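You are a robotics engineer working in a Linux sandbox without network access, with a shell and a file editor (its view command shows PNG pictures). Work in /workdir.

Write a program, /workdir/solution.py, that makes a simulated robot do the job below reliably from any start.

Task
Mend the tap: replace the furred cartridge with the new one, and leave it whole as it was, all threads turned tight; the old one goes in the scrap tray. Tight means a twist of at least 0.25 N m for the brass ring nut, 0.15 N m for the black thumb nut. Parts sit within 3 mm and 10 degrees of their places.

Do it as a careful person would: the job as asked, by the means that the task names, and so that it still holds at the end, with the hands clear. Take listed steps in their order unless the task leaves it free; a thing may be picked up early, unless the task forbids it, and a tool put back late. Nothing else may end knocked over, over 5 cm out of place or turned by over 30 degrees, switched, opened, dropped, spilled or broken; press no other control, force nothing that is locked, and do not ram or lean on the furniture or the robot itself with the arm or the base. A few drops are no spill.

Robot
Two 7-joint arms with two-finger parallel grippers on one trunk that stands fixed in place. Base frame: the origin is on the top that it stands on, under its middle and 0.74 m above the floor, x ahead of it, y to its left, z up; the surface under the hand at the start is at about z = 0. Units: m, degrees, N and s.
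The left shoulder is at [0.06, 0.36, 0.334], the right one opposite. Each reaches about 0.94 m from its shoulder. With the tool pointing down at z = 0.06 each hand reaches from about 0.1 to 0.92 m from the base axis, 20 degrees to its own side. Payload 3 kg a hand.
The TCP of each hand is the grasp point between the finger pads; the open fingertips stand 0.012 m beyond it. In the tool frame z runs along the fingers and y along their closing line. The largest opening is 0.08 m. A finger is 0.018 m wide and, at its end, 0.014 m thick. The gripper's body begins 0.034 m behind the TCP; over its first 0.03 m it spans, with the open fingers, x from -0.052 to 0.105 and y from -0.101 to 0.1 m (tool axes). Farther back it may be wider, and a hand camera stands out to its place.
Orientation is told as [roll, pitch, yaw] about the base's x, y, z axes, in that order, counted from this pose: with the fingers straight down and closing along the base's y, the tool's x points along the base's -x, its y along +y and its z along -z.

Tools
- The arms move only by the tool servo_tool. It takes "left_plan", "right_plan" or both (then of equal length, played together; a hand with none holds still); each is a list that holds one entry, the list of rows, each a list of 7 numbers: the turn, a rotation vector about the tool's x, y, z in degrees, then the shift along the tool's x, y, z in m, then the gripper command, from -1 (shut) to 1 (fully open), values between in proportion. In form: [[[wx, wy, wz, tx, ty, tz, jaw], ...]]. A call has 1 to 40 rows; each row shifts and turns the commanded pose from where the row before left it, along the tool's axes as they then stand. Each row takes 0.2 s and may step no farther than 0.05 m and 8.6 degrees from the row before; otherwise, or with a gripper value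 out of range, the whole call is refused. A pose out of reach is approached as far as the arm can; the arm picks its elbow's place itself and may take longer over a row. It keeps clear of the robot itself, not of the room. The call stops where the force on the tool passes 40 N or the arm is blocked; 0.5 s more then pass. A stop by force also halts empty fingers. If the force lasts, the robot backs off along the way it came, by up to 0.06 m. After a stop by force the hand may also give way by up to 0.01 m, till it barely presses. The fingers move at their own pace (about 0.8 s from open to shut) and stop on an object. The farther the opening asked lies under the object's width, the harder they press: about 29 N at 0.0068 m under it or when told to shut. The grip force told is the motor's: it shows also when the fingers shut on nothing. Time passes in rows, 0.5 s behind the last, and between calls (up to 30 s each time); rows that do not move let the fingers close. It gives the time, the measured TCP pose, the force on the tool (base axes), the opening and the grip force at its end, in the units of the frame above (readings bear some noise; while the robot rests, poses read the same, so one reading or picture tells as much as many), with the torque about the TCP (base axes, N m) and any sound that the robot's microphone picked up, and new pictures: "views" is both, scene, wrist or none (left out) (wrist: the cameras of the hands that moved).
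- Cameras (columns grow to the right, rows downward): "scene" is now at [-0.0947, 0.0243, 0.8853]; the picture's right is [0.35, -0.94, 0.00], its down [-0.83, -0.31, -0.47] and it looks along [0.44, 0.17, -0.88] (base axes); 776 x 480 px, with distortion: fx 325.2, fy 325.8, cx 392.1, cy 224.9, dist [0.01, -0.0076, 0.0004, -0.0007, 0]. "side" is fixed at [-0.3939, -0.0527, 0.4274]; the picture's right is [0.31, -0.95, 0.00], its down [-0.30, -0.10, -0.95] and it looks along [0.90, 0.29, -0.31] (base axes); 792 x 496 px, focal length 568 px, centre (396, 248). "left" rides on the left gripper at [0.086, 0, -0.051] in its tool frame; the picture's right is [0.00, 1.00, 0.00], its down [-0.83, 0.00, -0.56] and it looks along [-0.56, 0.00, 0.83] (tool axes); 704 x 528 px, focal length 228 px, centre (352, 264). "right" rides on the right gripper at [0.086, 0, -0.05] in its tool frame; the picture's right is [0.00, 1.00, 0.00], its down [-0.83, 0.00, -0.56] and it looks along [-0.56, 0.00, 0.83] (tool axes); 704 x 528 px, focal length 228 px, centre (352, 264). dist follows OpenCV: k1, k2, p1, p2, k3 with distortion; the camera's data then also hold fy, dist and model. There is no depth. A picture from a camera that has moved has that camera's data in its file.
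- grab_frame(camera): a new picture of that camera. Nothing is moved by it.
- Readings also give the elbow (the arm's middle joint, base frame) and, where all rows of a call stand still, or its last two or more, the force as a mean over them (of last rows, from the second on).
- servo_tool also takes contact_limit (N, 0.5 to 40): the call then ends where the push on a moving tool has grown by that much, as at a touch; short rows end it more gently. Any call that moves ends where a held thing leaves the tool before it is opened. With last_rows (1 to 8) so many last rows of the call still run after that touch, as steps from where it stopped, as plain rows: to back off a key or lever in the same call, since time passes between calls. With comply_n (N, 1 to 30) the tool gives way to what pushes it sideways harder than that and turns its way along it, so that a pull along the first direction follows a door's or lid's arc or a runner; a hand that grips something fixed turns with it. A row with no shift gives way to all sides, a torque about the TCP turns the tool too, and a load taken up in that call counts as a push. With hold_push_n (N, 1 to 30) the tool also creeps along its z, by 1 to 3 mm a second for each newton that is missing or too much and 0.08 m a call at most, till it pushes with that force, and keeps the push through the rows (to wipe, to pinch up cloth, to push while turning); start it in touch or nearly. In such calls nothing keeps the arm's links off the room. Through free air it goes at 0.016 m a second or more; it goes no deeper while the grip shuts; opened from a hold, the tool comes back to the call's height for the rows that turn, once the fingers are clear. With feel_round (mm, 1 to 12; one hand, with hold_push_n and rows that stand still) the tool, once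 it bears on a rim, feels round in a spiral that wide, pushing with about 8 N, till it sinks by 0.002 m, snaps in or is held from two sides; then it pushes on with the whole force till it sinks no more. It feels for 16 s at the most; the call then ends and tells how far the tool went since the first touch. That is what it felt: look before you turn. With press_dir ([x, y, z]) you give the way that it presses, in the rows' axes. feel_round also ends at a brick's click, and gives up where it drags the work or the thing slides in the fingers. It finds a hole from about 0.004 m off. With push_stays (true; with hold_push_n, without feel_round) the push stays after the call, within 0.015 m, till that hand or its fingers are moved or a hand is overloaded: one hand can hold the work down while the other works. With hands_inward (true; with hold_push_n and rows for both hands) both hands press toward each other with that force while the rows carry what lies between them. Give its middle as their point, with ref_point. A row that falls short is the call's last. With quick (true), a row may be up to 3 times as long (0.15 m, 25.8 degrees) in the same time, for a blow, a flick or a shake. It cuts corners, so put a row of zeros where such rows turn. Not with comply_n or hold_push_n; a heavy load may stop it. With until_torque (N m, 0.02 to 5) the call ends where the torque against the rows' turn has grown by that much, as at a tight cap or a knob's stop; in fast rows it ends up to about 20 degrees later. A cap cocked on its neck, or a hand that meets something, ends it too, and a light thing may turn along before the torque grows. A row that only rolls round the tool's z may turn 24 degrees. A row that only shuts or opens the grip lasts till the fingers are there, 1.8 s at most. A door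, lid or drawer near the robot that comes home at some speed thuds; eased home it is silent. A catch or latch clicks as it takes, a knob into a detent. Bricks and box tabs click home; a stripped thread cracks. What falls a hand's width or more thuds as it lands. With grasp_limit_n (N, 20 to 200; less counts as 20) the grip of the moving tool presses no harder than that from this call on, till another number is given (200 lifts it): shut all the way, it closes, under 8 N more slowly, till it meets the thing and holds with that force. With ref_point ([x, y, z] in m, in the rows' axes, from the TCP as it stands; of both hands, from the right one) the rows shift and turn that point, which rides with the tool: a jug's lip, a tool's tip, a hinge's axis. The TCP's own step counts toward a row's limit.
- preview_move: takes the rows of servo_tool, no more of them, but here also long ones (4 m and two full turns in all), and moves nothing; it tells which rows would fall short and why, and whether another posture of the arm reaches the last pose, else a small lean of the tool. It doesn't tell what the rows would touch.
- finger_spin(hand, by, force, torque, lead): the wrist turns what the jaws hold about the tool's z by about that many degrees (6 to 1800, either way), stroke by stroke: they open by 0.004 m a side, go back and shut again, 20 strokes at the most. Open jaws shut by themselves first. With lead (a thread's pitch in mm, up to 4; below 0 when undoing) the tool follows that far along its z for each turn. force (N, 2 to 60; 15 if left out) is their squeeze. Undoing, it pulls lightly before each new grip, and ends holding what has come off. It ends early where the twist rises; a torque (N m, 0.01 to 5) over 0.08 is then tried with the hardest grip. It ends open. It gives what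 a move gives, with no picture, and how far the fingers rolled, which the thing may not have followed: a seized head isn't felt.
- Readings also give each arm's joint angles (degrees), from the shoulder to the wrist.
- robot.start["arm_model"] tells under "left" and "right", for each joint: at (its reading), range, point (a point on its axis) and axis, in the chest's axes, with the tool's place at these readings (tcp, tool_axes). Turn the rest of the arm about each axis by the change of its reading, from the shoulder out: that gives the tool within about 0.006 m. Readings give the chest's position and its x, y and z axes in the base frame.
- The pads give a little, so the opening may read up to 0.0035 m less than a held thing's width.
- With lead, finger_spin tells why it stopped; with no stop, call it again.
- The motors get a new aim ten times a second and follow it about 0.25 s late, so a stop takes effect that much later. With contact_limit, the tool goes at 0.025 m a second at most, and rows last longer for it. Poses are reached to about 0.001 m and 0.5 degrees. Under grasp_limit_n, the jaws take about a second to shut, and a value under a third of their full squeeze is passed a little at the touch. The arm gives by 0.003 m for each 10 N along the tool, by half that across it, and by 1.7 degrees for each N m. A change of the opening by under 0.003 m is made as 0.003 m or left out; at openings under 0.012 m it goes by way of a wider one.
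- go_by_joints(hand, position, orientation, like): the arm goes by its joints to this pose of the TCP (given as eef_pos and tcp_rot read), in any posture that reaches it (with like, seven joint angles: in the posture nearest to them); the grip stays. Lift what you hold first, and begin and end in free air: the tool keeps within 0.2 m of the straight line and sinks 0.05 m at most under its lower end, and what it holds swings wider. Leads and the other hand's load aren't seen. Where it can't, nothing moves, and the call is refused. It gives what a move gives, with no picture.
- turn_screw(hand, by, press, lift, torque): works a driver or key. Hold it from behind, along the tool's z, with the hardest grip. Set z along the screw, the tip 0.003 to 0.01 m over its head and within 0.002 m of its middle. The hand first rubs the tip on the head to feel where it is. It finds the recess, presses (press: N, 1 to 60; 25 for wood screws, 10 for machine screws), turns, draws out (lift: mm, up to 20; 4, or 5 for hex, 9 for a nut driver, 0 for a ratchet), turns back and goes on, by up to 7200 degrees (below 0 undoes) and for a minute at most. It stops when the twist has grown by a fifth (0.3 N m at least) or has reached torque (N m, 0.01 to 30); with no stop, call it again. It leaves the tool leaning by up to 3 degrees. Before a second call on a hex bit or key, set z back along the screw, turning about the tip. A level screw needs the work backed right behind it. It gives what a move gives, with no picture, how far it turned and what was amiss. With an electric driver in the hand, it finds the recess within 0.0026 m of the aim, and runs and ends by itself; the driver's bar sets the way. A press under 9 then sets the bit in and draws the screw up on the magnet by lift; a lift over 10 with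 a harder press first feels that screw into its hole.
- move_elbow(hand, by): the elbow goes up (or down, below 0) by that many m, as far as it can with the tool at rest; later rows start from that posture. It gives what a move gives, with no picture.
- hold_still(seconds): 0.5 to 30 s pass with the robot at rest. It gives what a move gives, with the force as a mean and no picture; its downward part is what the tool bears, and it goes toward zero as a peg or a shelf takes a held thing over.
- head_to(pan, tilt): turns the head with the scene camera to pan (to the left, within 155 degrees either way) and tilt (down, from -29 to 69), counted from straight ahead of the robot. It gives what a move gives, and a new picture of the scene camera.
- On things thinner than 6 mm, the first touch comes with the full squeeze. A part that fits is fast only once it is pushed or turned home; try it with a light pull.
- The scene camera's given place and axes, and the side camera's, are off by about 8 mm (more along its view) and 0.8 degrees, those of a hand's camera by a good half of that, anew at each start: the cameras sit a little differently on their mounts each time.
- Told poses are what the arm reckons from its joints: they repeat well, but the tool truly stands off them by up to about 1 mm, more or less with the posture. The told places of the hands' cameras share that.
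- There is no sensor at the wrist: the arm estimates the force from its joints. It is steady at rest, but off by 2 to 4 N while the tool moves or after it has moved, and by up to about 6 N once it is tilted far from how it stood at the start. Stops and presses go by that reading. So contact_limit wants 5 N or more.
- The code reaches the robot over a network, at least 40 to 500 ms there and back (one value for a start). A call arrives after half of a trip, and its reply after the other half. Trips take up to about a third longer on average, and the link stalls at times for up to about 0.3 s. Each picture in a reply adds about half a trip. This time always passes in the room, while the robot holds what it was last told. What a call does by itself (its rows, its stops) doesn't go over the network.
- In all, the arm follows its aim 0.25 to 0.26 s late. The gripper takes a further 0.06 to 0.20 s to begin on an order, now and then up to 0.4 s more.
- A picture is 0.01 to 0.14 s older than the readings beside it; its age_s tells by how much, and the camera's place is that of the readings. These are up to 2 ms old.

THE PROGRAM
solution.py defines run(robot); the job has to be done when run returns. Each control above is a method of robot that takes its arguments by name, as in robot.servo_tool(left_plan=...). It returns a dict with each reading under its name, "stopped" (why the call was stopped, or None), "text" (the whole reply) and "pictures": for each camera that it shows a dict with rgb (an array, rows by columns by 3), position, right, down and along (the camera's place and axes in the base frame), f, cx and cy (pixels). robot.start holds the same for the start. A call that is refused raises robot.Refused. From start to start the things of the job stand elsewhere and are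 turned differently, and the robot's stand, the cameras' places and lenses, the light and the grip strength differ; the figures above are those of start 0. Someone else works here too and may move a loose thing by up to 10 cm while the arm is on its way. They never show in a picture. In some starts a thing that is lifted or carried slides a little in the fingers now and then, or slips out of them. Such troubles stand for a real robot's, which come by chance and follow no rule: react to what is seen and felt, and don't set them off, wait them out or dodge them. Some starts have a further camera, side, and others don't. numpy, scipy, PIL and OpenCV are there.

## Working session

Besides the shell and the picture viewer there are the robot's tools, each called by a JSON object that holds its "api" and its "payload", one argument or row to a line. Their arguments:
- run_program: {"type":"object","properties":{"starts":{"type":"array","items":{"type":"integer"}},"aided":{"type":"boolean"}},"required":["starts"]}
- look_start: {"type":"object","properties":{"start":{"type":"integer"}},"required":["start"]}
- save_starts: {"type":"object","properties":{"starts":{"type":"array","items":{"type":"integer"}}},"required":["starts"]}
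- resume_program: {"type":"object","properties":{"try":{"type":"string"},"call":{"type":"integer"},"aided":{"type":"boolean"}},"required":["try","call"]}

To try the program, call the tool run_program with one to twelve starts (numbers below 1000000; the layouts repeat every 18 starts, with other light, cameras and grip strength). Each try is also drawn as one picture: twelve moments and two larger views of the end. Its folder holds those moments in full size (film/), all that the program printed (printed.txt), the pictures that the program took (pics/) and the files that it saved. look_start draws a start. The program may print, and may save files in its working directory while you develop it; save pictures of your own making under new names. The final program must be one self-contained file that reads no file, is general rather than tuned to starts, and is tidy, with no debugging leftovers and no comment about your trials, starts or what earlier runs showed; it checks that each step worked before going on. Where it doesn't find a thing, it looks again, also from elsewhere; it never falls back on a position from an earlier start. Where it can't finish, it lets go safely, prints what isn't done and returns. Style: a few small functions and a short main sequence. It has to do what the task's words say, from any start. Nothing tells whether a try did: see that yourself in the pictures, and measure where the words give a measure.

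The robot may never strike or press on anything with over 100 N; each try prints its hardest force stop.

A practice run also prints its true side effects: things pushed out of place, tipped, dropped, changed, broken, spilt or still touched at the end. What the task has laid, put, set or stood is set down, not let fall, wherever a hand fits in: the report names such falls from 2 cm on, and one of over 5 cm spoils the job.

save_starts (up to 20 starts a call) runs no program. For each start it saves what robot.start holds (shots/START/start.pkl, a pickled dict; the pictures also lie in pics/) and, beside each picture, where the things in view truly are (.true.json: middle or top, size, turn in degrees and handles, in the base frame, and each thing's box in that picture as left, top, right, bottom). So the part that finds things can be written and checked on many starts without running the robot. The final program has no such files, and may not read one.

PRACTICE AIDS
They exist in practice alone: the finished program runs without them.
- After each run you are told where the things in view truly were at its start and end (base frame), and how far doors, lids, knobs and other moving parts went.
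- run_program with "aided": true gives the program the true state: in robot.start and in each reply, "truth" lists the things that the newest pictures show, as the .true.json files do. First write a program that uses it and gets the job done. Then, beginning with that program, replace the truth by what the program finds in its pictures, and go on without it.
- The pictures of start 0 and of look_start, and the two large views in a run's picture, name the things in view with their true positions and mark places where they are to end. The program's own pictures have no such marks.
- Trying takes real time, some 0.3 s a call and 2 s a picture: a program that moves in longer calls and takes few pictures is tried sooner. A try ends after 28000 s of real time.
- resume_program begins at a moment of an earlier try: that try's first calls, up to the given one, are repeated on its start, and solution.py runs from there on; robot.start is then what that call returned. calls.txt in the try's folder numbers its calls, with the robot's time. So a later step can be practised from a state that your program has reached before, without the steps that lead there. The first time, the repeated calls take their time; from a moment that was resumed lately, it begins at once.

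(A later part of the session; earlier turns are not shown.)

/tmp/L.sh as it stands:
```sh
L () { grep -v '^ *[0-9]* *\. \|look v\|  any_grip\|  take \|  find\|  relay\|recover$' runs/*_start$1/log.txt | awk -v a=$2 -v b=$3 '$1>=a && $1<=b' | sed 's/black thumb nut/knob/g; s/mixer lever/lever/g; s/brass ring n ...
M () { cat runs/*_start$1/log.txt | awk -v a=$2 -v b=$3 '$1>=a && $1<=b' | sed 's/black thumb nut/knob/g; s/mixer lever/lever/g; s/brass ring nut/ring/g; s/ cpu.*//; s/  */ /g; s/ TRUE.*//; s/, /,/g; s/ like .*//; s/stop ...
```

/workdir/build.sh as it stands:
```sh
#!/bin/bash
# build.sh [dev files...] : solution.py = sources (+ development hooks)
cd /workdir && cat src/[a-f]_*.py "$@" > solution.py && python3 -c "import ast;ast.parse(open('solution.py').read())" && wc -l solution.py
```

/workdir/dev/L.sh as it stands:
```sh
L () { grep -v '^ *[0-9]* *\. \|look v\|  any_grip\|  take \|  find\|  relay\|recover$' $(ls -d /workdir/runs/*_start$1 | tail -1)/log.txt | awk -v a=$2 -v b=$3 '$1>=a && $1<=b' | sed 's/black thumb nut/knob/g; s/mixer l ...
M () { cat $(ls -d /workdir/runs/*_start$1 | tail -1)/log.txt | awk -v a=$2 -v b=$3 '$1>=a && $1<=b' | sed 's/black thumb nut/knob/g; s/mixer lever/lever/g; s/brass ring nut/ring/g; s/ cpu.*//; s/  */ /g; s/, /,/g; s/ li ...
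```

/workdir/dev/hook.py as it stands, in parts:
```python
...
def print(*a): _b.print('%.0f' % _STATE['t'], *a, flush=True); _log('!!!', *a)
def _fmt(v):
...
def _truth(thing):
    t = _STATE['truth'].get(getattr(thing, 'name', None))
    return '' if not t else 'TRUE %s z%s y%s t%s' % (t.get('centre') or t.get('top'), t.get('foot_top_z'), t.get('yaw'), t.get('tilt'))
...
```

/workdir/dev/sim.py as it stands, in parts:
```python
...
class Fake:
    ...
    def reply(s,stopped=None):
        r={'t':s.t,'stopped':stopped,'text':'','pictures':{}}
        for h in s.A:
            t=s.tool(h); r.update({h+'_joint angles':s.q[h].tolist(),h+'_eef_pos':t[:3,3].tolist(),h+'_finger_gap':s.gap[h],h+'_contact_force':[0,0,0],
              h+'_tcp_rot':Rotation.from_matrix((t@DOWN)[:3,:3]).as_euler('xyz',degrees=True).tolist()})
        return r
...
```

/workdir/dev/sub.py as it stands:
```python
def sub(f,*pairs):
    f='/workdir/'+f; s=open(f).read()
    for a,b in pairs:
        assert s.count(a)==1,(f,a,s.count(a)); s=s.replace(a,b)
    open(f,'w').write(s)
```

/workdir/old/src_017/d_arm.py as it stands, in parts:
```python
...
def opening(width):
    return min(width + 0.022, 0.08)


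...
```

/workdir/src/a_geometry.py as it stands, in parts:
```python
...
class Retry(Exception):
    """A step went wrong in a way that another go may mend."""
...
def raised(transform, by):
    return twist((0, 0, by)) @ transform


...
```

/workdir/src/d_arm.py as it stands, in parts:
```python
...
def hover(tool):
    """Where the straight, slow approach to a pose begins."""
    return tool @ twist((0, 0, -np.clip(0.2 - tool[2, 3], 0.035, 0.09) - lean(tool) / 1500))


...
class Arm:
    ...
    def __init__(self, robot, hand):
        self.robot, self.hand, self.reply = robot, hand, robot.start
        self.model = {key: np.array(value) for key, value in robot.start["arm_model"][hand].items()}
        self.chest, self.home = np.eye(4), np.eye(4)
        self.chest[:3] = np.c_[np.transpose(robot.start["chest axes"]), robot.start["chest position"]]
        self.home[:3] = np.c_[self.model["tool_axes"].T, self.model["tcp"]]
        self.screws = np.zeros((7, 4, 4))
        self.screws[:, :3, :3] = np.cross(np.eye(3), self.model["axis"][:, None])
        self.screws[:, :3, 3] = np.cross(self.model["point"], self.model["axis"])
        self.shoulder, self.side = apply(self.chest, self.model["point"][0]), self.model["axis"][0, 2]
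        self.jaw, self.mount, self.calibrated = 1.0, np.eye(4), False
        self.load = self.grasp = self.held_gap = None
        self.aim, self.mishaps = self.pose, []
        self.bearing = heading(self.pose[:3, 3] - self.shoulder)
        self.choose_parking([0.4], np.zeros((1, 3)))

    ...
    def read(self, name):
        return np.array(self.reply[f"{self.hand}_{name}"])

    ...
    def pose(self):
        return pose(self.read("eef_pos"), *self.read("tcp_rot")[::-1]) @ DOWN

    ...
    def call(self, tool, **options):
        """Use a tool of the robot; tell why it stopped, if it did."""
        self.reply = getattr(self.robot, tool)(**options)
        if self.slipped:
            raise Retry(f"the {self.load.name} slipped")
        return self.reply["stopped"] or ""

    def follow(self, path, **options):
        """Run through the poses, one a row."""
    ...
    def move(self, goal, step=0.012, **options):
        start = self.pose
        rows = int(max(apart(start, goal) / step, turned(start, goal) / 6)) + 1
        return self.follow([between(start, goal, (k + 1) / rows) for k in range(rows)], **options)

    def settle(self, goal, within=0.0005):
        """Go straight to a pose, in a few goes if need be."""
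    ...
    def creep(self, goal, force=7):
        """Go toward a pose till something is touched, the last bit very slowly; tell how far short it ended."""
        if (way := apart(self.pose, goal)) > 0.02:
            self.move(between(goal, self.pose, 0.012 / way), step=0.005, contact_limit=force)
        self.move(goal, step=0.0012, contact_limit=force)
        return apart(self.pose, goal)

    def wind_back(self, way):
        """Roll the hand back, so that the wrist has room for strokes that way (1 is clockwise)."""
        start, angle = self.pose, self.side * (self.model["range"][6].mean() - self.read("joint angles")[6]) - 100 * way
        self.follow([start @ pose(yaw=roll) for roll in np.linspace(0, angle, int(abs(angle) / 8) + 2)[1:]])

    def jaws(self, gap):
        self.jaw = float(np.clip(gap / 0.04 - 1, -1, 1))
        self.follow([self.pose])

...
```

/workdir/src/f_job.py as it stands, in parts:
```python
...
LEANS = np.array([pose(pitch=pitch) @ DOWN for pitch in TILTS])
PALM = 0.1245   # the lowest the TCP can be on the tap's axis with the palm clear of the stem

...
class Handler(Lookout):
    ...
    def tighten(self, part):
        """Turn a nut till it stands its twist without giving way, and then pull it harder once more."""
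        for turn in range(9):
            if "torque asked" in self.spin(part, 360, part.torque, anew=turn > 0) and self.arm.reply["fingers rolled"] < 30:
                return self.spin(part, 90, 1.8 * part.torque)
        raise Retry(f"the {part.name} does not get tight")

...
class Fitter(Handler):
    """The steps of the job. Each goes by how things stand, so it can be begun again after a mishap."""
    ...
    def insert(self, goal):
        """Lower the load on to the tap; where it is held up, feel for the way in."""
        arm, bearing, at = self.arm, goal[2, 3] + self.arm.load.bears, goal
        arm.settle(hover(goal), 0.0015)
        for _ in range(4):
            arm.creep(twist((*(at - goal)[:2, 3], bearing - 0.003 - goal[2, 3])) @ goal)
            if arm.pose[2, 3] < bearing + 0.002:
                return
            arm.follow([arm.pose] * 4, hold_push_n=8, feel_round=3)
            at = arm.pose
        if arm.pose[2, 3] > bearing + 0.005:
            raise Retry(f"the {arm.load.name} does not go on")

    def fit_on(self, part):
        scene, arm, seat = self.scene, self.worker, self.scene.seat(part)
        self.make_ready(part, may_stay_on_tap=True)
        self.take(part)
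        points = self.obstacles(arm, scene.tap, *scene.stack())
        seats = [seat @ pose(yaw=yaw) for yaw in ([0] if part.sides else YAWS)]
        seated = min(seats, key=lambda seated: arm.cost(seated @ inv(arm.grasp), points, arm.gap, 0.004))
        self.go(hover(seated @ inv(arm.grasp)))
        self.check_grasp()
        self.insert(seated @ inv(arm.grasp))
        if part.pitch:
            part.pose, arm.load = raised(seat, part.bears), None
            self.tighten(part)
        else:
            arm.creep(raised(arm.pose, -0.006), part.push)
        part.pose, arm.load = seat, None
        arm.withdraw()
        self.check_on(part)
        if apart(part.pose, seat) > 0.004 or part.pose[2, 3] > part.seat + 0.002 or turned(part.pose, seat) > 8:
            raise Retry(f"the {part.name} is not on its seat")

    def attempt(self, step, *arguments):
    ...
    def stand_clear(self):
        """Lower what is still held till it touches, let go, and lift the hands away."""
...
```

```bash
cd /workdir && cat > /tmp/e2.py <<'E'
exec(open('/workdir/dev/sub.py').read())
sub('src/d_arm.py',
('''        self.reply = getattr(self.robot, tool)(**options)
''','''        self.reply = getattr(self.robot, tool)(**options)
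        self.snapped |= "snap" in self.reply["text"].partition("heard:")[2].partition("\\n")[0]
'''),
('''        self.aim, self.mishaps = self.pose, []
''','''        self.aim, self.mishaps, self.snapped = self.pose, [], False
'''))
sub('src/f_job.py',
('''        arm.settle(hover(goal), 0.0015)
''','''        arm.snapped = False
        arm.settle(hover(goal), 0.0015)
'''),
('''    def fit_on(self, part):
''','''    def press_home(self, part):
        """Push on the load, so slowly that the arm's give sets the force."""
        arm = self.arm
        if not arm.snapped:
            arm.move(raised(arm.pose, -GIVE * part.push), step=0.0006, contact_limit=part.push)

    def fit_on(self, part):
'''),
('''            arm.creep(raised(arm.pose, -0.006), part.push)
''','''            self.press_home(part)
'''),
('''PALM = 0.1245 ''','''GIVE = 0.00035   # how far the arm gives for each newton along the tool
PALM = 0.1245 '''))
E
python3 /tmp/e2.py; cat > dev/covertest.py <<'E'


# ---- practice: ways to snap the cover in
def run(robot):
    f = Fitter(robot); s = f.scene; s.cover.push = 28
    def say(*a):
        r = f.arm.reply; print(*a, 'z %.1f' % (1000 * f.arm.pose[2, 3]), 'gap %.1f' % (1000 * f.arm.gap), f.arm.read('contact_force'), f.arm.read('finger_force'), (r['stopped'] or '')[:90], r.get('heard'))
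    def steps(part):
        arm = f.arm; say('steps begin', arm.snapped)
        for k in range(14):
            stopped = arm.follow([raised(arm.pose, -0.0005), raised(arm.pose, -0.001)]); say(' step', k)
            if stopped or arm.pose[2, 3] < 0.1235: break
    def grip(part):
        say('grip begin', f.arm.snapped); f.arm.snapped = False; Fitter.press_home(f, part); say('grip end')
    def tips(part):
        arm = f.arm; say('tips begin', arm.snapped); arm.load = None; arm.jaws(opening(part.width))
        over = raised(arm.pose, 0.143 - arm.pose[2, 3]); arm.move(over); arm.jaws(0.03); arm.settle(over)
        arm.creep(raised(over, -0.012)); say(' touch')
        arm.move(raised(arm.pose, -0.0105), step=0.0006, contact_limit=30); say('tips end')
        arm.move(over); arm.jaws(part.width)
    f.attempt(f.survey)
    for p in (s.knob, s.lever): f.attempt(f.take_off, p)
    for variant in (grip, tips, steps, grip, tips):
        f.press_home = variant; f.attempt(f.fit_on, s.cover); print('DONE', _fmt(s.cover), _truth(s.cover))
    f.stand_clear()
E
./build.sh dev/hook.py dev/covertest.py
```

```text
1542 solution.py
```

{"api": "run_program", "payload": {
  "starts": [124,135,139,137],
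  "aided": true
}}

```text
start 124: the program ran to its end; ended at 445 s after 202 calls; force stops 0; side effects: none; picture: runs/026_start124/film.png
truly, at the start (base frame, m): cartridge middle [0.341, 0.376, 0.04], turned 54.0 degrees; mixer lever middle [0.318, 0.19, 0.139], turned -135.0 degrees; chrome cover middle [0.339, 0.212, 0.112], turned -135.0 degrees; black thumb nut middle [0.339, 0.212, 0.158], turned -135.0 degrees; mixer scrap top [0.148, 0.035, 0.004], turned -135.0 degrees; leaflet middle [0.539, 0.08, 0.133], turned -148.0 degrees
truly, at the end (base frame, m): cartridge middle [0.341, 0.376, 0.04], turned 54.0 degrees; mixer lever middle [0.445, 0.495, 0.011], turned -89.0 degrees; chrome cover middle [0.339, 0.212, 0.112], turned -135.0 degrees; black thumb nut middle [0.465, 0.355, 0.009], turned -12.0 degrees; furred cartridge middle [0.339, 0.213, 0.117], turned -135.0 degrees; mixer scrap top [0.148, 0.035, 0.004], turned -135.0 degrees; leaflet middle [0.539, 0.08, 0.133], turned -148.0 degrees; scrap tray middle [0.148, 0.035, 0.015], turned -135.0 degrees
ed in row 10 (left hand): the force on the tool changed by as much as was asked; the  None
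297 grip end z 123.9 gap 54.9 [-5.5  3.7 20.3] 31.0  snap
301 DONE chrome cover@(339.3 212.3 98.8 y-135 t0) TRUE [0.339, 0.212, 0.112] z[0.098, 0.126] y-135.0 t0
322 tips begin False z 127.4 gap 54.9 [0.2 0.  0.8] 31.2 stopped in row 10 (left hand): the force on the tool changed by as much as was asked; the  None
331  touch z 139.8 gap 30.4 [ 0.8 -0.6  0.2] 0.1 stopped in row 5 (left hand): the force on the tool changed by as much as was asked; the c None
335 tips end z 138.4 gap 30.2 [-0.5  0.4  2.3] 0.0 stopped in row 18 (left hand): the force on the tool changed by as much as was asked; the  snap
340 DONE chrome cover@(339.3 212.3 99.0 y-135 t0) TRUE [0.339, 0.212, 0.112] z[0.098, 0.126] y-135.0 t0
361 steps begin False z 127.0 gap 54.9 [-0.8  0.1  2.5] 31.1 stopped in row 9 (left hand): the force on the tool changed by as much as was asked; the c None
362  step 0 z 126.9 gap 54.9 [-0.9  0.   2.8] 31.0  None
363  step 1 z 126.9 gap 54.9 [-1.1 -0.8  4.8] 30.8  None
364  step 2 z 126.8 gap 54.9 [-2.4  0.4  8.2] 30.8  None
365  step 3 z 126.8 gap 54.9 [-1.6  2.2 10.8] 30.8  None
366  step 4 z 126.7 gap 54.9 [-3.8 -0.1 13.8] 30.6  None
367  step 5 z 126.6 gap 54.9 [-3.2  3.2 16.9] 30.2  None
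368  step 6 z 125.6 gap 54.9 [-5.9  3.  18.6] 30.5  snap
369  step 7 z 125.5 gap 54.9 [-6.2  2.6 20.6] 30.6  None
370  step 8 z 125.5 gap 54.9 [-7.6  3.3 24.2] 31.6  None
371  step 9 z 123.4 gap 54.9 [-6.3  3.3 21.1] 30.9  None
375 DONE chrome cover@(339.3 212.3 98.8 y-135 t0) TRUE [0.339, 0.212, 0.112] z[0.098, 0.126] y-135.0 t0
396 grip begin False z 127.0 gap 54.9 [-0.3 -0.6  0.8] 30.6 stopped in row 9 (left hand): the force on the tool changed by as much as was asked; the c None
400 grip end z 123.2 gap 54.9 [-5.2  3.4 20.9] 30.7  snap
405 DONE chrome cover@(339.3 212.3 98.5 y-135 t0) TRUE [0.339, 0.212, 0.112] z[0.098, 0.126] y-135.0 t0
426 tips begin False z 126.3 gap 54.9 [0.2 0.7 1.1] 31.0 stopped in row 9 (left hand): the force on the tool changed by as much as was asked; the c None
430  touch z 139.4 gap 30.4 [-0.2 -0.3 -0.1] 0.1 stopped in row 5 (left hand): the force on the tool changed by as much as was asked; the c None
435 tips end z 138.4 gap 30.4 [-1.4 -0.2  1.3] 0.0 stopped in row 18 (left hand): the force on the tool changed by as much as was asked; the  snap
440 DONE chrome cover@(339.3 212.3 98.7 y-135 t0) TRUE [0.339, 0.212, 0.112] z[0.098, 0.126] y-135.0 t0

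start 135: the program ran to its end; ended at 474 s after 202 calls; force stops 0; side effects: none; picture: runs/026_start135/film.png
truly, at the start (base frame, m): cartridge middle [0.47, 0.339, 0.04], turned 40.0 degrees; mixer lever middle [0.353, 0.226, 0.139], turned -135.0 degrees; chrome cover middle [0.375, 0.247, 0.112], turned -135.0 degrees; black thumb nut middle [0.375, 0.247, 0.158], turned -135.0 degrees; mixer scrap top [0.184, 0.071, 0.004], turned -135.0 degrees; leaflet middle [0.494, -0.022, 0.133], turned -128.0 degrees
truly, at the end (base frame, m): cartridge middle [0.47, 0.339, 0.04], turned 40.0 degrees; mixer lever middle [0.598, 0.454, 0.011], turned -107.0 degrees; chrome cover middle [0.375, 0.247, 0.112], turned -134.0 degrees; black thumb nut middle [0.458, 0.434, 0.009], turned -31.0 degrees; furred cartridge middle [0.374, 0.248, 0.117], turned -135.0 degrees; mixer scrap top [0.184, 0.071, 0.004], turned -135.0 degrees; leaflet middle [0.494, -0.022, 0.133], turned -128.0 degrees; scrap tray middle [0.184, 0.071, 0.015], turned -135.0 degrees
9 grip begin False z 125.4 gap 54.7 [-1.4  0.7  3.1] 30.1  None
303 grip end z 122.5 gap 54.7 [-1.  -0.1  0.4] 29.7 stopped in row 16 (left hand): the force on the tool changed by as much as was asked; the  snap
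307 DONE chrome cover@(374.6 247.0 98.4 y-135 t0) TRUE [0.375, 0.247, 0.112] z[0.098, 0.126] y-136.0 t0
336 tips begin False z 126.2 gap 54.7 [1.  0.4 0.2] 30.3 stopped in row 3 (left hand): the force on the tool changed by as much as was asked; the c None
343  touch z 139.6 gap 29.6 [0.4 0.5 0.8] 0.1 stopped in row 6 (left hand): the force on the tool changed by as much as was asked; the c None
347 tips end z 138.4 gap 29.6 [-0.6  0.2  1.1] 0.3 stopped in row 18 (left hand): the force on the tool changed by as much as was asked; the  snap
353 DONE chrome cover@(374.6 247.0 98.4 y-135 t0) TRUE [0.375, 0.247, 0.112] z[0.098, 0.126] y-135.0 t0
377 steps begin False z 125.7 gap 54.7 [-0.2  1.   3.2] 29.5 stopped in row 9 (left hand): the force on the tool changed by as much as was asked; the c None
378  step 0 z 125.7 gap 54.7 [0.2 0.7 2.8] 30.1  None
379  step 1 z 125.7 gap 54.7 [-0.8  1.   5.7] 29.2  None
380  step 2 z 125.6 gap 54.7 [-1.9  1.3  8.6] 29.7  None
381  step 3 z 125.6 gap 54.7 [-2.8  1.8 11.5] 29.7  None
382  step 4 z 125.5 gap 54.7 [-3.7  2.1 14.4] 29.5  None
383  step 5 z 125.5 gap 54.7 [-5.   2.7 17.5] 30.0  None
384  step 6 z 124.4 gap 54.7 [-9.   1.2 19.7] 30.1  snap
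386  step 7 z 124.4 gap 54.7 [-9.2  1.6 21.9] 30.5  None
387  step 8 z 122.9 gap 54.7 [-7.8  2.6 20.7] 30.3  None
391 DONE chrome cover@(374.6 247.0 98.5 y-135 t0) TRUE [0.375, 0.247, 0.112] z[0.098, 0.126] y-135.0 t0
416 grip begin False z 126.1 gap 54.7 [-0.7  2.3  2.3] 29.6 stopped in row 17 (left hand): the force on the tool changed by as much as was asked; the  None
420 grip end z 124.1 gap 54.7 [-8.2  8.1 25.1] 29.8  snap
426 DONE chrome cover@(374.6 247.0 98.5 y-135 t0) TRUE [0.375, 0.247, 0.112] z[0.098, 0.126] y-134.0 t0
451 tips begin False z 125.4 gap 54.7 [ 0.   1.4 -0.3] 29.3 stopped in row 11 (left hand): the force on the tool changed by as much as was asked; the  None
457  touch z 139.5 gap 29.6 [-0.5 -0.1  2.5] 0.2 stopped in row 6 (left hand): the force on the tool changed by as much as was asked; the c None
462 tips end z 138.3 gap 29.6 [0.  0.5 0.4] 0.1 stopped in row 18 (left hand): the force on the tool changed by as much as was asked; the  snap
468 DONE chrome cover@(374.6 247.0 98.5 y-135 t0) TRUE [0.375, 0.247, 0.112] z[0.098, 0.126] y-134.0 t0

start 139: the program ran to its end; ended at 504 s after 214 calls; force stops 0; side effects: none; picture: runs/026_start139/film.png
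truly, at the start (base frame, m): cartridge middle [0.084, -0.163, 0.04], turned 69.0 degrees; mixer lever middle [0.34, -0.212, 0.139], turned -45.0 degrees; chrome cover middle [0.318, -0.191, 0.112], turned -45.0 degrees; black thumb nut middle [0.318, -0.191, 0.158], turned -45.0 degrees; mixer scrap top [0.495, -0.382, 0.004], turned -45.0 degrees; leaflet middle [0.566, -0.01, 0.133], turned -61.0 degrees; scrap tray middle [0.495, -0.382, 0.015], turned -45.0 degrees
truly, at the end (base frame, m): cartridge middle [0.084, -0.163, 0.04], turned 69.0 degrees; mixer lever middle [0.379, -0.529, 0.011], turned -108.0 degrees; chrome cover middle [0.318, -0.191, 0.112], turned -45.0 degrees; black thumb nut middle [0.188, -0.015, 0.009], turned 107.0 degrees; furred cartridge middle [0.317, -0.192, 0.117], turned -45.0 degrees; mixer scrap top [0.495, -0.382, 0.004], turned -45.0 degrees; leaflet middle [0.566, -0.01, 0.133], turned -61.0 degrees; scrap tray middle [0.495, -0.382, 0.015], turned -45.0 degrees
lse z 127.2 gap 55.1 [ 0.  -1.3  4.3] 30.5 stopped in row 9 (right hand): the force on the tool changed by as much as was asked; the  None
342 grip end z 124.9 gap 55.1 [-7.4 -6.  26.1] 30.8  snap
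346 DONE chrome cover@(318.1 -191.0 98.4 y-45 t0) TRUE [0.318, -0.191, 0.112] z[0.098, 0.126] y-44.0 t0
370 tips begin False z 125.9 gap 55.1 [ 1.1 -3.   2.6] 31.0 stopped in row 10 (right hand): the force on the tool changed by as much as was asked; the None
380  touch z 139.6 gap 29.8 [ 0.  -0.1  2. ] 0.5 stopped in row 6 (right hand): the force on the tool changed by as much as was asked; the  None
384 tips end z 138.6 gap 29.8 [-0.1 -0.1  1.1] 0.0 stopped in row 18 (right hand): the force on the tool changed by as much as was asked; the snap
390 DONE chrome cover@(318.1 -191.0 98.5 y-45 t0) TRUE [0.318, -0.191, 0.112] z[0.098, 0.126] y-45.0 t0
411 steps begin False z 126.1 gap 55.1 [-0.5 -0.6  2.2] 30.7 stopped in row 11 (right hand): the force on the tool changed by as much as was asked; the None
412  step 0 z 126.0 gap 55.1 [-4.   0.2  4.8] 30.8  None
413  step 1 z 125.9 gap 55.1 [-2.5 -1.5  6.6] 31.3  None
415  step 2 z 125.8 gap 55.1 [-3.2 -2.5 10. ] 30.7  None
416  step 3 z 125.7 gap 55.1 [-4.2 -3.3 13.1] 31.4  None
417  step 4 z 124.8 gap 55.1 [-7.3 -0.7 12.1] 31.6  snap
418  step 5 z 124.8 gap 55.1 [-8.5 -2.  17.4] 31.2  None
419  step 6 z 124.8 gap 55.1 [-8.9 -3.4 20.3] 30.7  None
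420  step 7 z 124.8 gap 55.1 [-10.   -3.4  23.3] 31.2  None
421  step 8 z 123.1 gap 55.1 [-4.6 -4.8 20.9] 30.8  None
426 DONE chrome cover@(318.1 -191.0 99.0 y-45 t0) TRUE [0.318, -0.191, 0.112] z[0.098, 0.126] y-45.0 t0
449 grip begin False z 126.1 gap 55.1 [ 0.5 -0.6  1.7] 30.8 stopped in row 12 (right hand): the force on the tool changed by as much as was asked; the None
453 grip end z 122.6 gap 55.1 [-4.3 -4.9 23.4] 30.8  snap
457 DONE chrome cover@(318.1 -191.0 98.2 y-45 t0) TRUE [0.318, -0.191, 0.112] z[0.098, 0.126] y-45.0 t0
482 tips begin False z 126.5 gap 55.1 [-0.3 -2.5  2.8] 30.7 stopped in row 11 (right hand): the force on the tool changed by as much as was asked; the None
487  touch z 139.6 gap 29.6 [ 0.2 -1.6  3.5] 0.0 stopped in row 6 (right hand): the force on the tool changed by as much as was asked; the  None
492 tips end z 138.5 gap 29.6 [-1.  -1.   5.1] 0.1 stopped in row 18 (right hand): the force on the tool changed by as much as was asked; the snap
497 DONE chrome cover@(318.1 -191.0 98.7 y-45 t0) TRUE [0.318, -0.191, 0.112] z[0.098, 0.126] y-45.0 t0

start 137: the program ran to its end; ended at 435 s after 195 calls; force stops 0; side effects: none; picture: runs/026_start137/film.png
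truly, at the start (base frame, m): cartridge middle [0.511, 0.407, 0.04], turned 29.0 degrees; mixer lever middle [0.353, 0.226, 0.139], turned -135.0 degrees; chrome cover middle [0.375, 0.247, 0.112], turned -135.0 degrees; black thumb nut middle [0.375, 0.247, 0.158], turned -135.0 degrees; mixer scrap top [0.184, 0.071, 0.004], turned -135.0 degrees; leaflet middle [0.606, 0.057, 0.133], turned -140.0 degrees
truly, at the end (base frame, m): cartridge middle [0.511, 0.407, 0.04], turned 29.0 degrees; mixer lever middle [0.625, 0.51, 0.011], turned -109.0 degrees; chrome cover middle [0.375, 0.247, 0.112], turned -135.0 degrees; black thumb nut middle [0.426, 0.452, 0.009], turned 6.0 degrees; furred cartridge middle [0.374, 0.248, 0.117], turned -135.0 degrees; mixer scrap top [0.184, 0.071, 0.004], turned -135.0 degrees; leaflet middle [0.606, 0.057, 0.133], turned -140.0 degrees; scrap tray middle [0.184, 0.071, 0.015], turned -135.0 degrees
1 [-5.5  3.8 25.4] 28.0  snap
292 DONE chrome cover@(375.1 247.3 98.3 y-135 t0) TRUE [0.375, 0.247, 0.112] z[0.098, 0.126] y-135.0 t0
314 tips begin False z 125.7 gap 54.8 [-2.5  0.1  2.6] 27.5 stopped in row 10 (left hand): the force on the tool changed by as much as was asked; the  None
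319  touch z 139.5 gap 30.0 [-2.3  0.5  2. ] 0.1 stopped in row 6 (left hand): the force on the tool changed by as much as was asked; the c None
323 tips end z 138.3 gap 30.0 [-2.3  0.9  4.8] 0.1 stopped in row 18 (left hand): the force on the tool changed by as much as was asked; the  snap
328 DONE chrome cover@(375.1 247.3 98.6 y-135 t0) TRUE [0.375, 0.247, 0.112] z[0.098, 0.126] y-134.0 t0
346 steps begin False z 126.3 gap 55.1 [-1.9  0.8  0.7] 27.9 stopped in row 10 (left hand): the force on the tool changed by as much as was asked; the  None
347  step 0 z 126.2 gap 55.1 [-2.2  0.9  3.1] 27.8  None
348  step 1 z 126.2 gap 55.1 [-1.6  2.2  5.6] 28.2  None
349  step 2 z 126.1 gap 55.1 [-3.5  2.2  8.8] 27.8  None
350  step 3 z 126.0 gap 55.1 [-2.7  3.3 11.3] 28.0  None
350  step 4 z 125.9 gap 55.1 [-3.5  4.5 14.6] 27.7  None
352  step 5 z 124.9 gap 55.1 [-4.5  5.7 14.6] 28.4  snap
352  step 6 z 124.9 gap 55.1 [-7.6  3.1 17.9] 27.7  None
353  step 7 z 124.9 gap 55.1 [-8.5  3.4 20.9] 28.2  None
354  step 8 z 124.4 gap 55.1 [-8.7  3.5 22.4] 28.1  None
355  step 9 z 124.3 gap 55.1 [-9.   3.6 23.2] 28.0  None
356  step 10 z 123.5 gap 55.1 [-6.2  4.9 24.3] 27.5  None
357  step 11 z 123.1 gap 55.1 [-6.6  5.2 25.4] 27.8  None
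362 DONE chrome cover@(375.1 247.3 98.5 y-135 t0) TRUE [0.375, 0.247, 0.112] z[0.098, 0.126] y-135.0 t0
382 grip begin False z 126.1 gap 55.1 [0.  2.3 0.4] 28.1 stopped in row 10 (left hand): the force on the tool changed by as much as was asked; the  None
386 grip end z 123.9 gap 55.1 [-7.7  5.7 22. ] 28.1  snap
391 DONE chrome cover@(375.1 247.3 98.3 y-135 t0) TRUE [0.375, 0.247, 0.112] z[0.098, 0.126] y-135.0 t0
413 tips begin False z 125.7 gap 55.1 [-1.3  1.7  1.4] 28.5 stopped in row 10 (left hand): the force on the tool changed by as much as was asked; the  None
420  touch z 139.9 gap 30.0 [-1.1  0.5 -0.5] 0.1 stopped in row 4 (left hand): the force on the tool changed by as much as was asked; the c None
425 tips end z 138.6 gap 30.0 [-0.9  0.  -0.9] 0.0 stopped in row 18 (left hand): the force on the tool changed by as much as was asked; the  snap
430 DONE chrome cover@(375.1 247.3 98.4 y-135 t0) TRUE [0.375, 0.247, 0.112] z[0.098, 0.126] y-135.0 t0
```

```bash
cd /workdir && cat > /tmp/e3.py <<'E'
exec(open('/workdir/dev/sub.py').read())
sub('src/d_arm.py',
('''"snap" in self.reply["text"].partition("heard:")[2].partition("\\n")[0]''','''"snap" in str(self.reply.get("heard"))'''),
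('''    def wind_back(self, way):''','''    def press(self, force):
        """Push down on what is just under the tool, so slowly that the force is hardly passed."""
        self.move(raised(self.pose, -0.018), step=0.0006, contact_limit=force)

    def wind_back(self, way):'''))
sub('src/f_job.py',
('''    def press_home(self, part):
        """Push on the load, so slowly that the arm's give sets the force."""
        arm = self.arm
        if not arm.snapped:
            arm.move(raised(arm.pose, -GIVE * part.push), step=0.0006, contact_limit=part.push)
''','''    def snap_in(self, cover):
        """Press on the cover's top with the fingertips, which can push harder than a grip on its sides."""
        arm = self.arm
        over = raised(arm.pose, cover.seat + cover.high[2] + 0.018 - arm.pose[2, 3])
        arm.jaws(opening(cover.width))
        arm.settle(over, 0.0015)
        arm.jaws(0.03)
        arm.press(30)
        arm.move(over)
        arm.jaws(cover.width)
        if not arm.snapped:
            raise Retry(f"the {cover.name} did not snap in")
'''),
('''        if part.pitch:
            part.pose, arm.load = raised(seat, part.bears), None
            self.tighten(part)
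        else:
            self.press_home(part)
        part.pose, arm.load = seat, None
''','''        part.pose, arm.load = raised(seat, part.bears), None
        if part.pitch:
            self.tighten(part)
        elif part is scene.cover:
            self.snap_in(part)
        else:
            arm.press(part.push)
        part.pose = seat
'''),
('''GIVE = 0.00035   # how far the arm gives for each newton along the tool
''',''))
E
python3 /tmp/e3.py; source dev/L.sh; grep -h -B2 -A1 " elbow " runs/026*/log.txt | sed 's/  */ /g' | cut -c1-150; grep -h "!!! Try" runs/026*/log.txt; cat dev/sim.py
```

```text
 223 . l rows (338.9 212.6 208.2 y-69 t0) gap 23.7 F [0.0, -0.8, -2.8] q [-18, -44, 53, 166, 44, 54, 108] 
 227 . l rows (339.1 212.4 207.7 y139 t0) gap 23.4 F [-0.5, 0.4, -0.6] q [9, -32, 22, 168, 17, 43, -26] 
 228 . l elbow (339.0 212.0 207.5 y139 t0) gap 23.4 F [-0.2, -0.4, -0.5] q [18, -31, 12, 169, 10, 42, -20] 
 228 put
--
 225 . l rows (374.3 248.0 208.6 y-55 t0) gap 23.5 F [0.7, 0.2, -0.3] q [-32, -44, 59, 162, 46, 55, 111] 
 230 . l rows (374.2 247.5 207.8 y149 t0) gap 23.5 F [0.2, 0.9, 0.9] q [-5, -29, 29, 165, 20, 43, -25] 
 231 . l elbow (374.2 247.4 207.7 y149 t0) gap 23.5 F [0.1, 0.9, 0.8] q [1, -28, 22, 166, 14, 42, -22] 
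 231 put
--
 213 . l rows (374.6 247.3 208.0 y-54 t0) gap 23.7 F [-0.3, 0.8, -1.3] q [-33, -44, 59, 162, 47, 55, 111] 
 218 . l rows (374.8 247.6 207.5 y150 t0) gap 23.7 F [-0.8, 1.5, 0.0] q [-6, -29, 29, 165, 20, 43, -25] 
 219 . l elbow (374.8 247.6 208.3 y150 t0) gap 23.7 F [-0.6, 1.5, -0.3] q [1, -28, 22, 165, 15, 42, -22] 
 219 put
--
 230 . r rows (318.5 -190.8 207.3 y81 t0) gap 23.8 F [1.3, -1.0, 0.0] q [76, -44, -50, 168, -42, 52, -197] 
 235 . r rows (318.8 -190.4 207.4 y-71 t0) gap 23.6 F [0.2, 0.9, 2.2] q [49, -33, -19, 170, -15, 43, -65] 
 236 . r elbow (318.7 -190.4 207.3 y-71 t0) gap 23.6 F [0.5, 0.7, 1.9] q [34, -32, -1, 170, 0, 41, -75] 
 236 put
  269  !!! Trying again: the mixer lever slipped.
"""Kinematic stand-in with flat-coloured pictures: finds exceptions and dead ends. sim.py first last [p_slip] [p_move]"""
import os; os.environ['OMP_NUM_THREADS']=os.environ['OPENBLAS_NUM_THREADS']='1'
exec(open('/workdir/dev/plan.py').read()); cv2.setNumThreads(1)
import traceback
def rgb(c,dark=0):
    a,b,g=np.add(COLOURS[c][0],(.55,-.19,4.3)); g-=dark; return np.exp([g+a,g,g+b])-12
class Fake:
    class Refused(Exception): pass
    def __init__(s,n,p_slip,p_move):
        s.rng=np.random.default_rng(n); s.J,s.S,s.T=job(n%18); s.start=s.J.robot.start; s.t=0; s.p_slip,s.p_move=p_slip,p_move
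        s.A={a.hand:a for a in s.J.arms}; s.q={h:a.read('joint angles') for h,a in s.A.items()}; s.gap={h:.08 for h in s.A}
        s.held={h:None for h in s.A}; s.due={h:1e9 for h in s.A}; s.notes=[]; s.worst=1; s.tight=set(); s.screwed={s.S.knob,s.S.ring}
        s.moves=sorted(s.rng.uniform(60,600,s.rng.poisson(p_move))); s.shut={h:False for h in s.A}
        s.walls=[block(x,y,(0,29),'yellow') for x,y in (((-60,-58),(-50,50)),((58,60),(-50,50)),((-60,60),(-50,-48)),((-60,60),(48,50)))]+[block((-60,60),(-50,50),(0,4),'yellow')]
    def note(s,*a): s.notes.append('%.0f '%s.t+' '.join(map(str,a))); print('SIM',*a)
    def tool(s,h): return s.A[h].forward(s.q[h])[0]
    def reply(s,stopped=None):
        r={'t':s.t,'stopped':stopped,'text':'','pictures':{}}
        for h in s.A:
            t=s.tool(h); r.update({h+'_joint angles':s.q[h].tolist(),h+'_eef_pos':t[:3,3].tolist(),h+'_finger_gap':s.gap[h],h+'_contact_force':[0,0,0],
              h+'_tcp_rot':Rotation.from_matrix((t@DOWN)[:3,:3]).as_euler('xyz',degrees=True).tolist()})
        return r
    def free(s,p,w):
        b=apply(w,p.points); ok=KDTree(s.S.obstacles(p)).query(b+.004*Z)[0].min()>.003 and s.S.from_edge(b).min()>0
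        for t in s.S.things:
            if t is not p and t.pose is not None and t not in (s.S.wall,s.S.tray):
                l=apply(inv(t.pose),b+.001*Z); ok&=not any(((l@o.planes[:,:3].T+o.planes[:,3]).max(1)<0).any() for o in t.solids)
        return ok
    def land(s,p,scatter):
        if s.S.on_tap(p.pose) and (not scatter or p.pose[2,3]<.16):
            p.pose=pose((*s.S.tap.pose[:2,3],p.seat+p.bears*(p not in s.screwed and p is not s.S.cover)),heading(p.pose[:3,0])); return
        if not scatter:
            tip=32 if p.high[2]>.05 else 52; way=0 if tilt(p.pose)<tip else 180 if tilt(p.pose)>128 else 90
            z=p.pose[:3,2]; w=pose(p.pose[:3,3],heading(p.pose[:3,0]),roll=way) if way!=90 else pose(p.pose[:3,3],heading(z),90)@pose(yaw=heading(p.pose[2,:2]*(-1,-1))if p is s.S.lever else 0)
            p.pose=raised(p.resting(w),s.S.floor(p.middle(w))); return
        for k in range(999):
            at=np.r_[p.pose[:2,3]+s.rng.normal(0,.03+k*.002,2),0]; w=twist(at)@pose(yaw=s.rng.uniform(0,360))@p.rests[s.rng.integers(len(p.rests)) if s.rng.random()<.4 else 0]
            if p not in (s.S.old,s.S.new) and s.rng.random()<.3: w=twist(at)@p.resting(pose(roll=180))
            w=raised(w,s.S.floor(p.middle(w)))
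            if s.free(p,w): p.pose=w; return
    def tick(s,h,dt):
        s.t+=dt; a=s.A[h]
        for g,x in s.held.items():
            if x: x[0].pose=s.tool(g)@x[1]
        held=[x[0] for x in s.held.values() if x]
        if s.moves and s.t>s.moves[0]:
            loose=[p for p in s.S.parts+[s.S.tray] if p not in held and not s.S.on_tap(p.pose) and not (p in s.S.parts and s.S.in_tray(p)) and not (p is s.S.tray and s.S.in_tray(s.S.old))]
            s.moves.pop(0)
            for k in range(50*bool(loose)):
                p=loose[s.rng.integers(len(loose))]; w=twist(pose(yaw=s.rng.uniform(0,360))[:3,0]*s.rng.uniform(.05,.1))@p.pose
                if s.free(p,w) and s.S.floor(w[:3,3])==s.S.floor(p.pose[:3,3]) and min(apart(w,s.tool(g)) for g in s.A)>.05: p.pose=w; s.note('moved',p.name,P(inv(s.S.tap.pose)@w)); break
        a.load=None; c=a.clearance(s.q[h],s.S.obstacles(*held,*[p for p in s.S.parts if apart(p.pose,s.tool(h))<.075],*[s.S.tap]*int(apart(raised(s.S.tap.pose,.13),s.tool(h))<.04)),s.gap[h])
        if c<=0 and s.worst>0: s.note('TOUCH',h,P(s.tool(h)),c)
        s.worst=c
        if s.held[h] and s.t>s.due[h]:
            p=s.held[h][0]; s.held[h]=None; s.gap[h]=0.; was=P(p.pose); s.land(p,bottom(p.pose,p.corners)>.02); s.note('slip',p.name,was,'->',P(inv(s.S.tap.pose)@p.pose)); return 'the thing left the tool'
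    def between(s,h):
        best=None
        for p in s.S.parts:
            l=apply(inv(s.tool(h))@p.pose,np.concatenate([o.skin for o in p.solids])); l=l[(abs(l[:,0])<.009)&(l[:,2]<.012)&(l[:,2]>-.02)&(abs(l[:,1])<s.gap[h]/2+.001)]
            if len(l) and not (s.S.on_tap(p.pose) and s.S.stack()[0] is not p) and (best is None or np.ptp(l[:,1])>best[1]): best=p,np.ptp(l[:,1]),(l[:,1].max()+l[:,1].min())/2
        return best
    def jaws(s,h,want):
        if want<s.gap[h]-1e-4 and not s.held[h]:
            b=s.between(h); s.gap[h]=want
            if b and b[1]>want:
                if not s.S.on_tap(b[0].pose): b[0].pose=twist(-b[2]*s.tool(h)[:3,1])@b[0].pose
                s.held[h]=b[0],inv(s.tool(h))@b[0].pose; s.gap[h]=b[1]; s.due[h]=s.t+s.rng.uniform(3,11) if s.rng.random()<s.p_slip and b[0] not in s.screwed else 1e9
        elif want>s.gap[h]+1e-4:
            s.gap[h]=want; x,s.held[h]=s.held[h],None
            if x and not any(y and y[0] is x[0] for y in s.held.values()):
                if not s.S.on_tap(x[0].pose) and bottom(x[0].pose,x[0].corners)>.025: s.note('FALL',x[0].name,P(x[0].pose))
                s.land(x[0],False)
    def servo_tool(s,left_plan=None,right_plan=None,contact_limit=None,**o):
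        h='left' if left_plan else 'right'; T=s.tool(h); s.t+=.8
        for row in (left_plan or right_plan)[0]:
            if norm(row[3:6])>.05 or norm(row[:3])>8.6: raise s.Refused('row')
            was,T=T,T@twist(row[3:6],np.radians(row[:3])); stop=None
            if x:=s.held[h]:
                w=T@x[1]; p=x[0]; low=w[2,3]-p.seat-p.bears*bool(p.pitch) if s.S.on_tap(w) else bottom(w,p.corners)-s.S.floor(p.middle(w))
                if low<-1e-4 and T[2,3]<was[2,3]-1e-5: T=raised(T,min(-low,was[2,3]-T[2,3])); stop='touch'
                if p in s.screwed and T[2,3]>was[2,3]+.001: s.note('PULLED',p.name); return s.reply('force')
            elif s.gap[h]<.003 and 'press_dir' in o:
                d=(T-was)[:3,3]*(1,1,0)
                for p in s.S.parts:
                    if norm(d)>1e-4 and not s.S.on_tap(p.pose) and box_distance(apply(inv(T)@p.pose,p.points),(-.01,-.015,-.03),(.01,.015,.012))<.005:
                        n=p.pose[:3,2]@d/norm(d)
                        if p.high[2]<.05 and abs(n)>.6: p.pose=twist(.025*d/norm(d))@pose(p.pose[:3,3],heading(p.pose[:3,0]),roll=180*(n>0)); s.land(p,False); o.pop('press_dir',0)
                        else: p.pose=twist(d)@p.pose; s.land(p,False)
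            q=s.A[h].refine(s.q[h],T)
            if q is None or (s.A[h].room(q)<0).any(): s.note('SHORT',h,P(T)); return s.reply()
            s.q[h]=q; stop=s.tick(h,.2) or stop; s.jaws(h,(row[6]+1)*.04)
            if stop: return s.reply(stop)
        return s.reply()
    def go_by_joints(s,hand,position,orientation,like):
        for q in np.linspace(s.q[hand],like,7)[1:]:
            s.q[hand]=q
            if stop:=s.tick(hand,.4): return s.reply(stop)
        return s.reply()
    def finger_spin(s,hand,by,**o):
        s.t+=20; s.held[hand]=None; b=s.between(hand)
        if not b: return s.reply('the jaws hold nothing')
        p=b[0]; s.gap[hand]=b[1]+.008
        if by>0: s.screwed.add(p); s.tight.add(p); p.pose=s.S.seat(p); return dict(s.reply('torque asked'),**{'fingers rolled':1.0})
        s.screwed.discard(p); s.tight.discard(p); p.pose=raised(s.S.seat(p),p.bears); s.q[hand]=s.A[hand].refine(s.q[hand],raised(s.tool(hand),max(0,p.seat+p.bears+p.hold-s.tool(hand)[2,3]))); s.jaws(hand,0); return s.reply('come off')
    def head_to(s,**o): s.note('head_to'); return {'pictures':s.start['pictures']}
    def grab_frame(s,camera):
        s.t+=.7; T=s.tool(camera); C=np.eye(4); C[:3]=np.transpose([(0,1,0),(-.829,0,-.559),(-.559,0,.829),(.086,0,-.051)]); C=T@C
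        u,v=np.meshgrid(np.arange(704.),np.arange(528.)); rays=np.stack([(u-351.5)/228,(v-263.5)/228,u*0+1],-1)@C[:3,:3].T; eye=C[:3,3]
        depth=np.where(rays[...,2]<-1e-3,-eye[2]/np.minimum(rays[...,2],-1e-3),99); l=apply(inv(s.S.tap.pose),eye+rays*depth[...,None])
        im=np.where(((abs(l[...,0])<.7)&(l[...,1]>-.36)&(l[...,1]<.49))[...,None],rgb('table'),(60,70,60))
        items=[(o,t.pose) for t in s.S.things if t is not s.S.wall for o in (s.walls if t is s.S.tray else t.solids)]+[(o,T) for o in gripper(s.gap[camera])]
        for o,w in items:
            c=apply(inv(C)@w,o.corners)
            if c[:,2].max()<.01: continue
            px=c[:,:2]/np.maximum(c[:,2:],.002)*228+(351.5,263.5); x0,y0=(px.min(0)-1).clip(0,(704,528)).astype(int); x1,y1=(px.max(0)+2).clip(0,(704,528)).astype(int)
            if x1<=x0 or y1<=y0: continue
            n=o.planes[:,:3]@w[:3,:3].T; room=-(o.planes[:,:3]@apply(inv(w),eye)+o.planes[:,3]); rate=(rays[y0:y1,x0:x1]@n.T).astype(np.float32)+1e-9; k=room.astype(np.float32)/rate
            ent=np.where(rate<0,k,0); face=ent.argmax(-1); d=ent.max(-1); hit=(d<np.where(rate>0,k,9).min(-1))&(d<depth[y0:y1,x0:x1])&(d>0)
            col=np.array([rgb(o.colour,.25*(1-f[2])) if o.colour and (o.colour!='chrome' or f[2]>.5) else rgb('table',.7+.3*f[2]) for f in n])
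            im[y0:y1,x0:x1][hit]=col[face[hit]]; depth[y0:y1,x0:x1][hit]=d[hit]
        im=cv2.GaussianBlur(im.clip(0,255).astype(np.uint8),(0,0),.6)
        return {'pictures':{camera:dict(rgb=im,position=eye,right=C[:3,0],down=C[:3,1],along=C[:3,2],f=228,cx=352,cy=264)}}
    def verdict(s):
        S=s.S; bad=[p.name for p in S.parts if p is not S.old and (apart(p.pose,S.seat(p))>.003 or p.sides and turned(p.pose,S.seat(p))>10)]+['loose']*(s.tight!={S.knob,S.ring})+['scrap']*(not S.in_tray(S.old))
        return 'OK' if not bad else 'FAILED %s'%bad
if __name__=='__main__':
    A=sys.argv; os.makedirs('/tmp/sim',exist_ok=True); os.chdir('/tmp/sim'); out=sys.stdout
    exec(open('/workdir/dev/hook.py').read().replace("cv2.imwrite(name + '.png'","os.environ.get('PICS') and cv2.imwrite(name + '.png'").replace("_b.print('%.0f' % _STATE['t'], *a, flush=True); ","_SAID.append('%.0f '%_STATE['t']+' '.join(map(str,a))); "))
    for n in range(int(A[1]),int(A[2])+1):
        os.makedirs(f'/tmp/sim/{n}',exist_ok=True); os.chdir(f'/tmp/sim/{n}'); _LOG=open('log.txt','w'); _STATE['n']=0; _SAID=[]; c=time.process_time()
        F=Fake(n,*[float(x) for x in (A[3:]+[0,0])[:2]])
        try: run(F); v=F.verdict()
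        except Exception: v='CRASH '+traceback.format_exc()[-700:]
        odd=v!='OK' or any(w in x for x in F.notes for w in ('TOUCH','FALL','SHORT','PULLED'))
        _b.print(n,v,'t %.0f cpu %.0f'%(F.t,time.process_time()-c),'events',len(F.notes),*(['\n    '+x[:130] for x in _SAID[-7:]] if odd else []),flush=True)
```

```bash
cd /workdir && python3 - <<'E'
exec(open('/workdir/dev/sub.py').read())
sub('dev/sim.py',("r={'t':s.t,'stopped':stopped,'text':'','pictures':{}}","r={'t':s.t,'stopped':stopped,'text':'','pictures':{},'heard':'snap'}"))
E
./build.sh dev/hook.py; (timeout 500 python3 dev/sim.py 0 2 0.1 0.7 > /tmp/s1.txt 2>&1 &) ; timeout 500 python3 dev/sim.py 3 5 0.1 0.7; sleep 20; cat /tmp/s1.txt
```

```text
1529 solution.py
3 OK t 610 cpu 63 events 1
4 OK t 507 cpu 37 events 0
5 OK t 771 cpu 94 events 3
0 OK t 708 cpu 112 events 3
1 OK t 584 cpu 69 events 2
```

```bash
sleep 30; cat /tmp/s1.txt; pgrep -f dev/sim.py
```

```text
0 OK t 708 cpu 112 events 3
1 OK t 584 cpu 69 events 2
2 OK t 526 cpu 63 events 1
```

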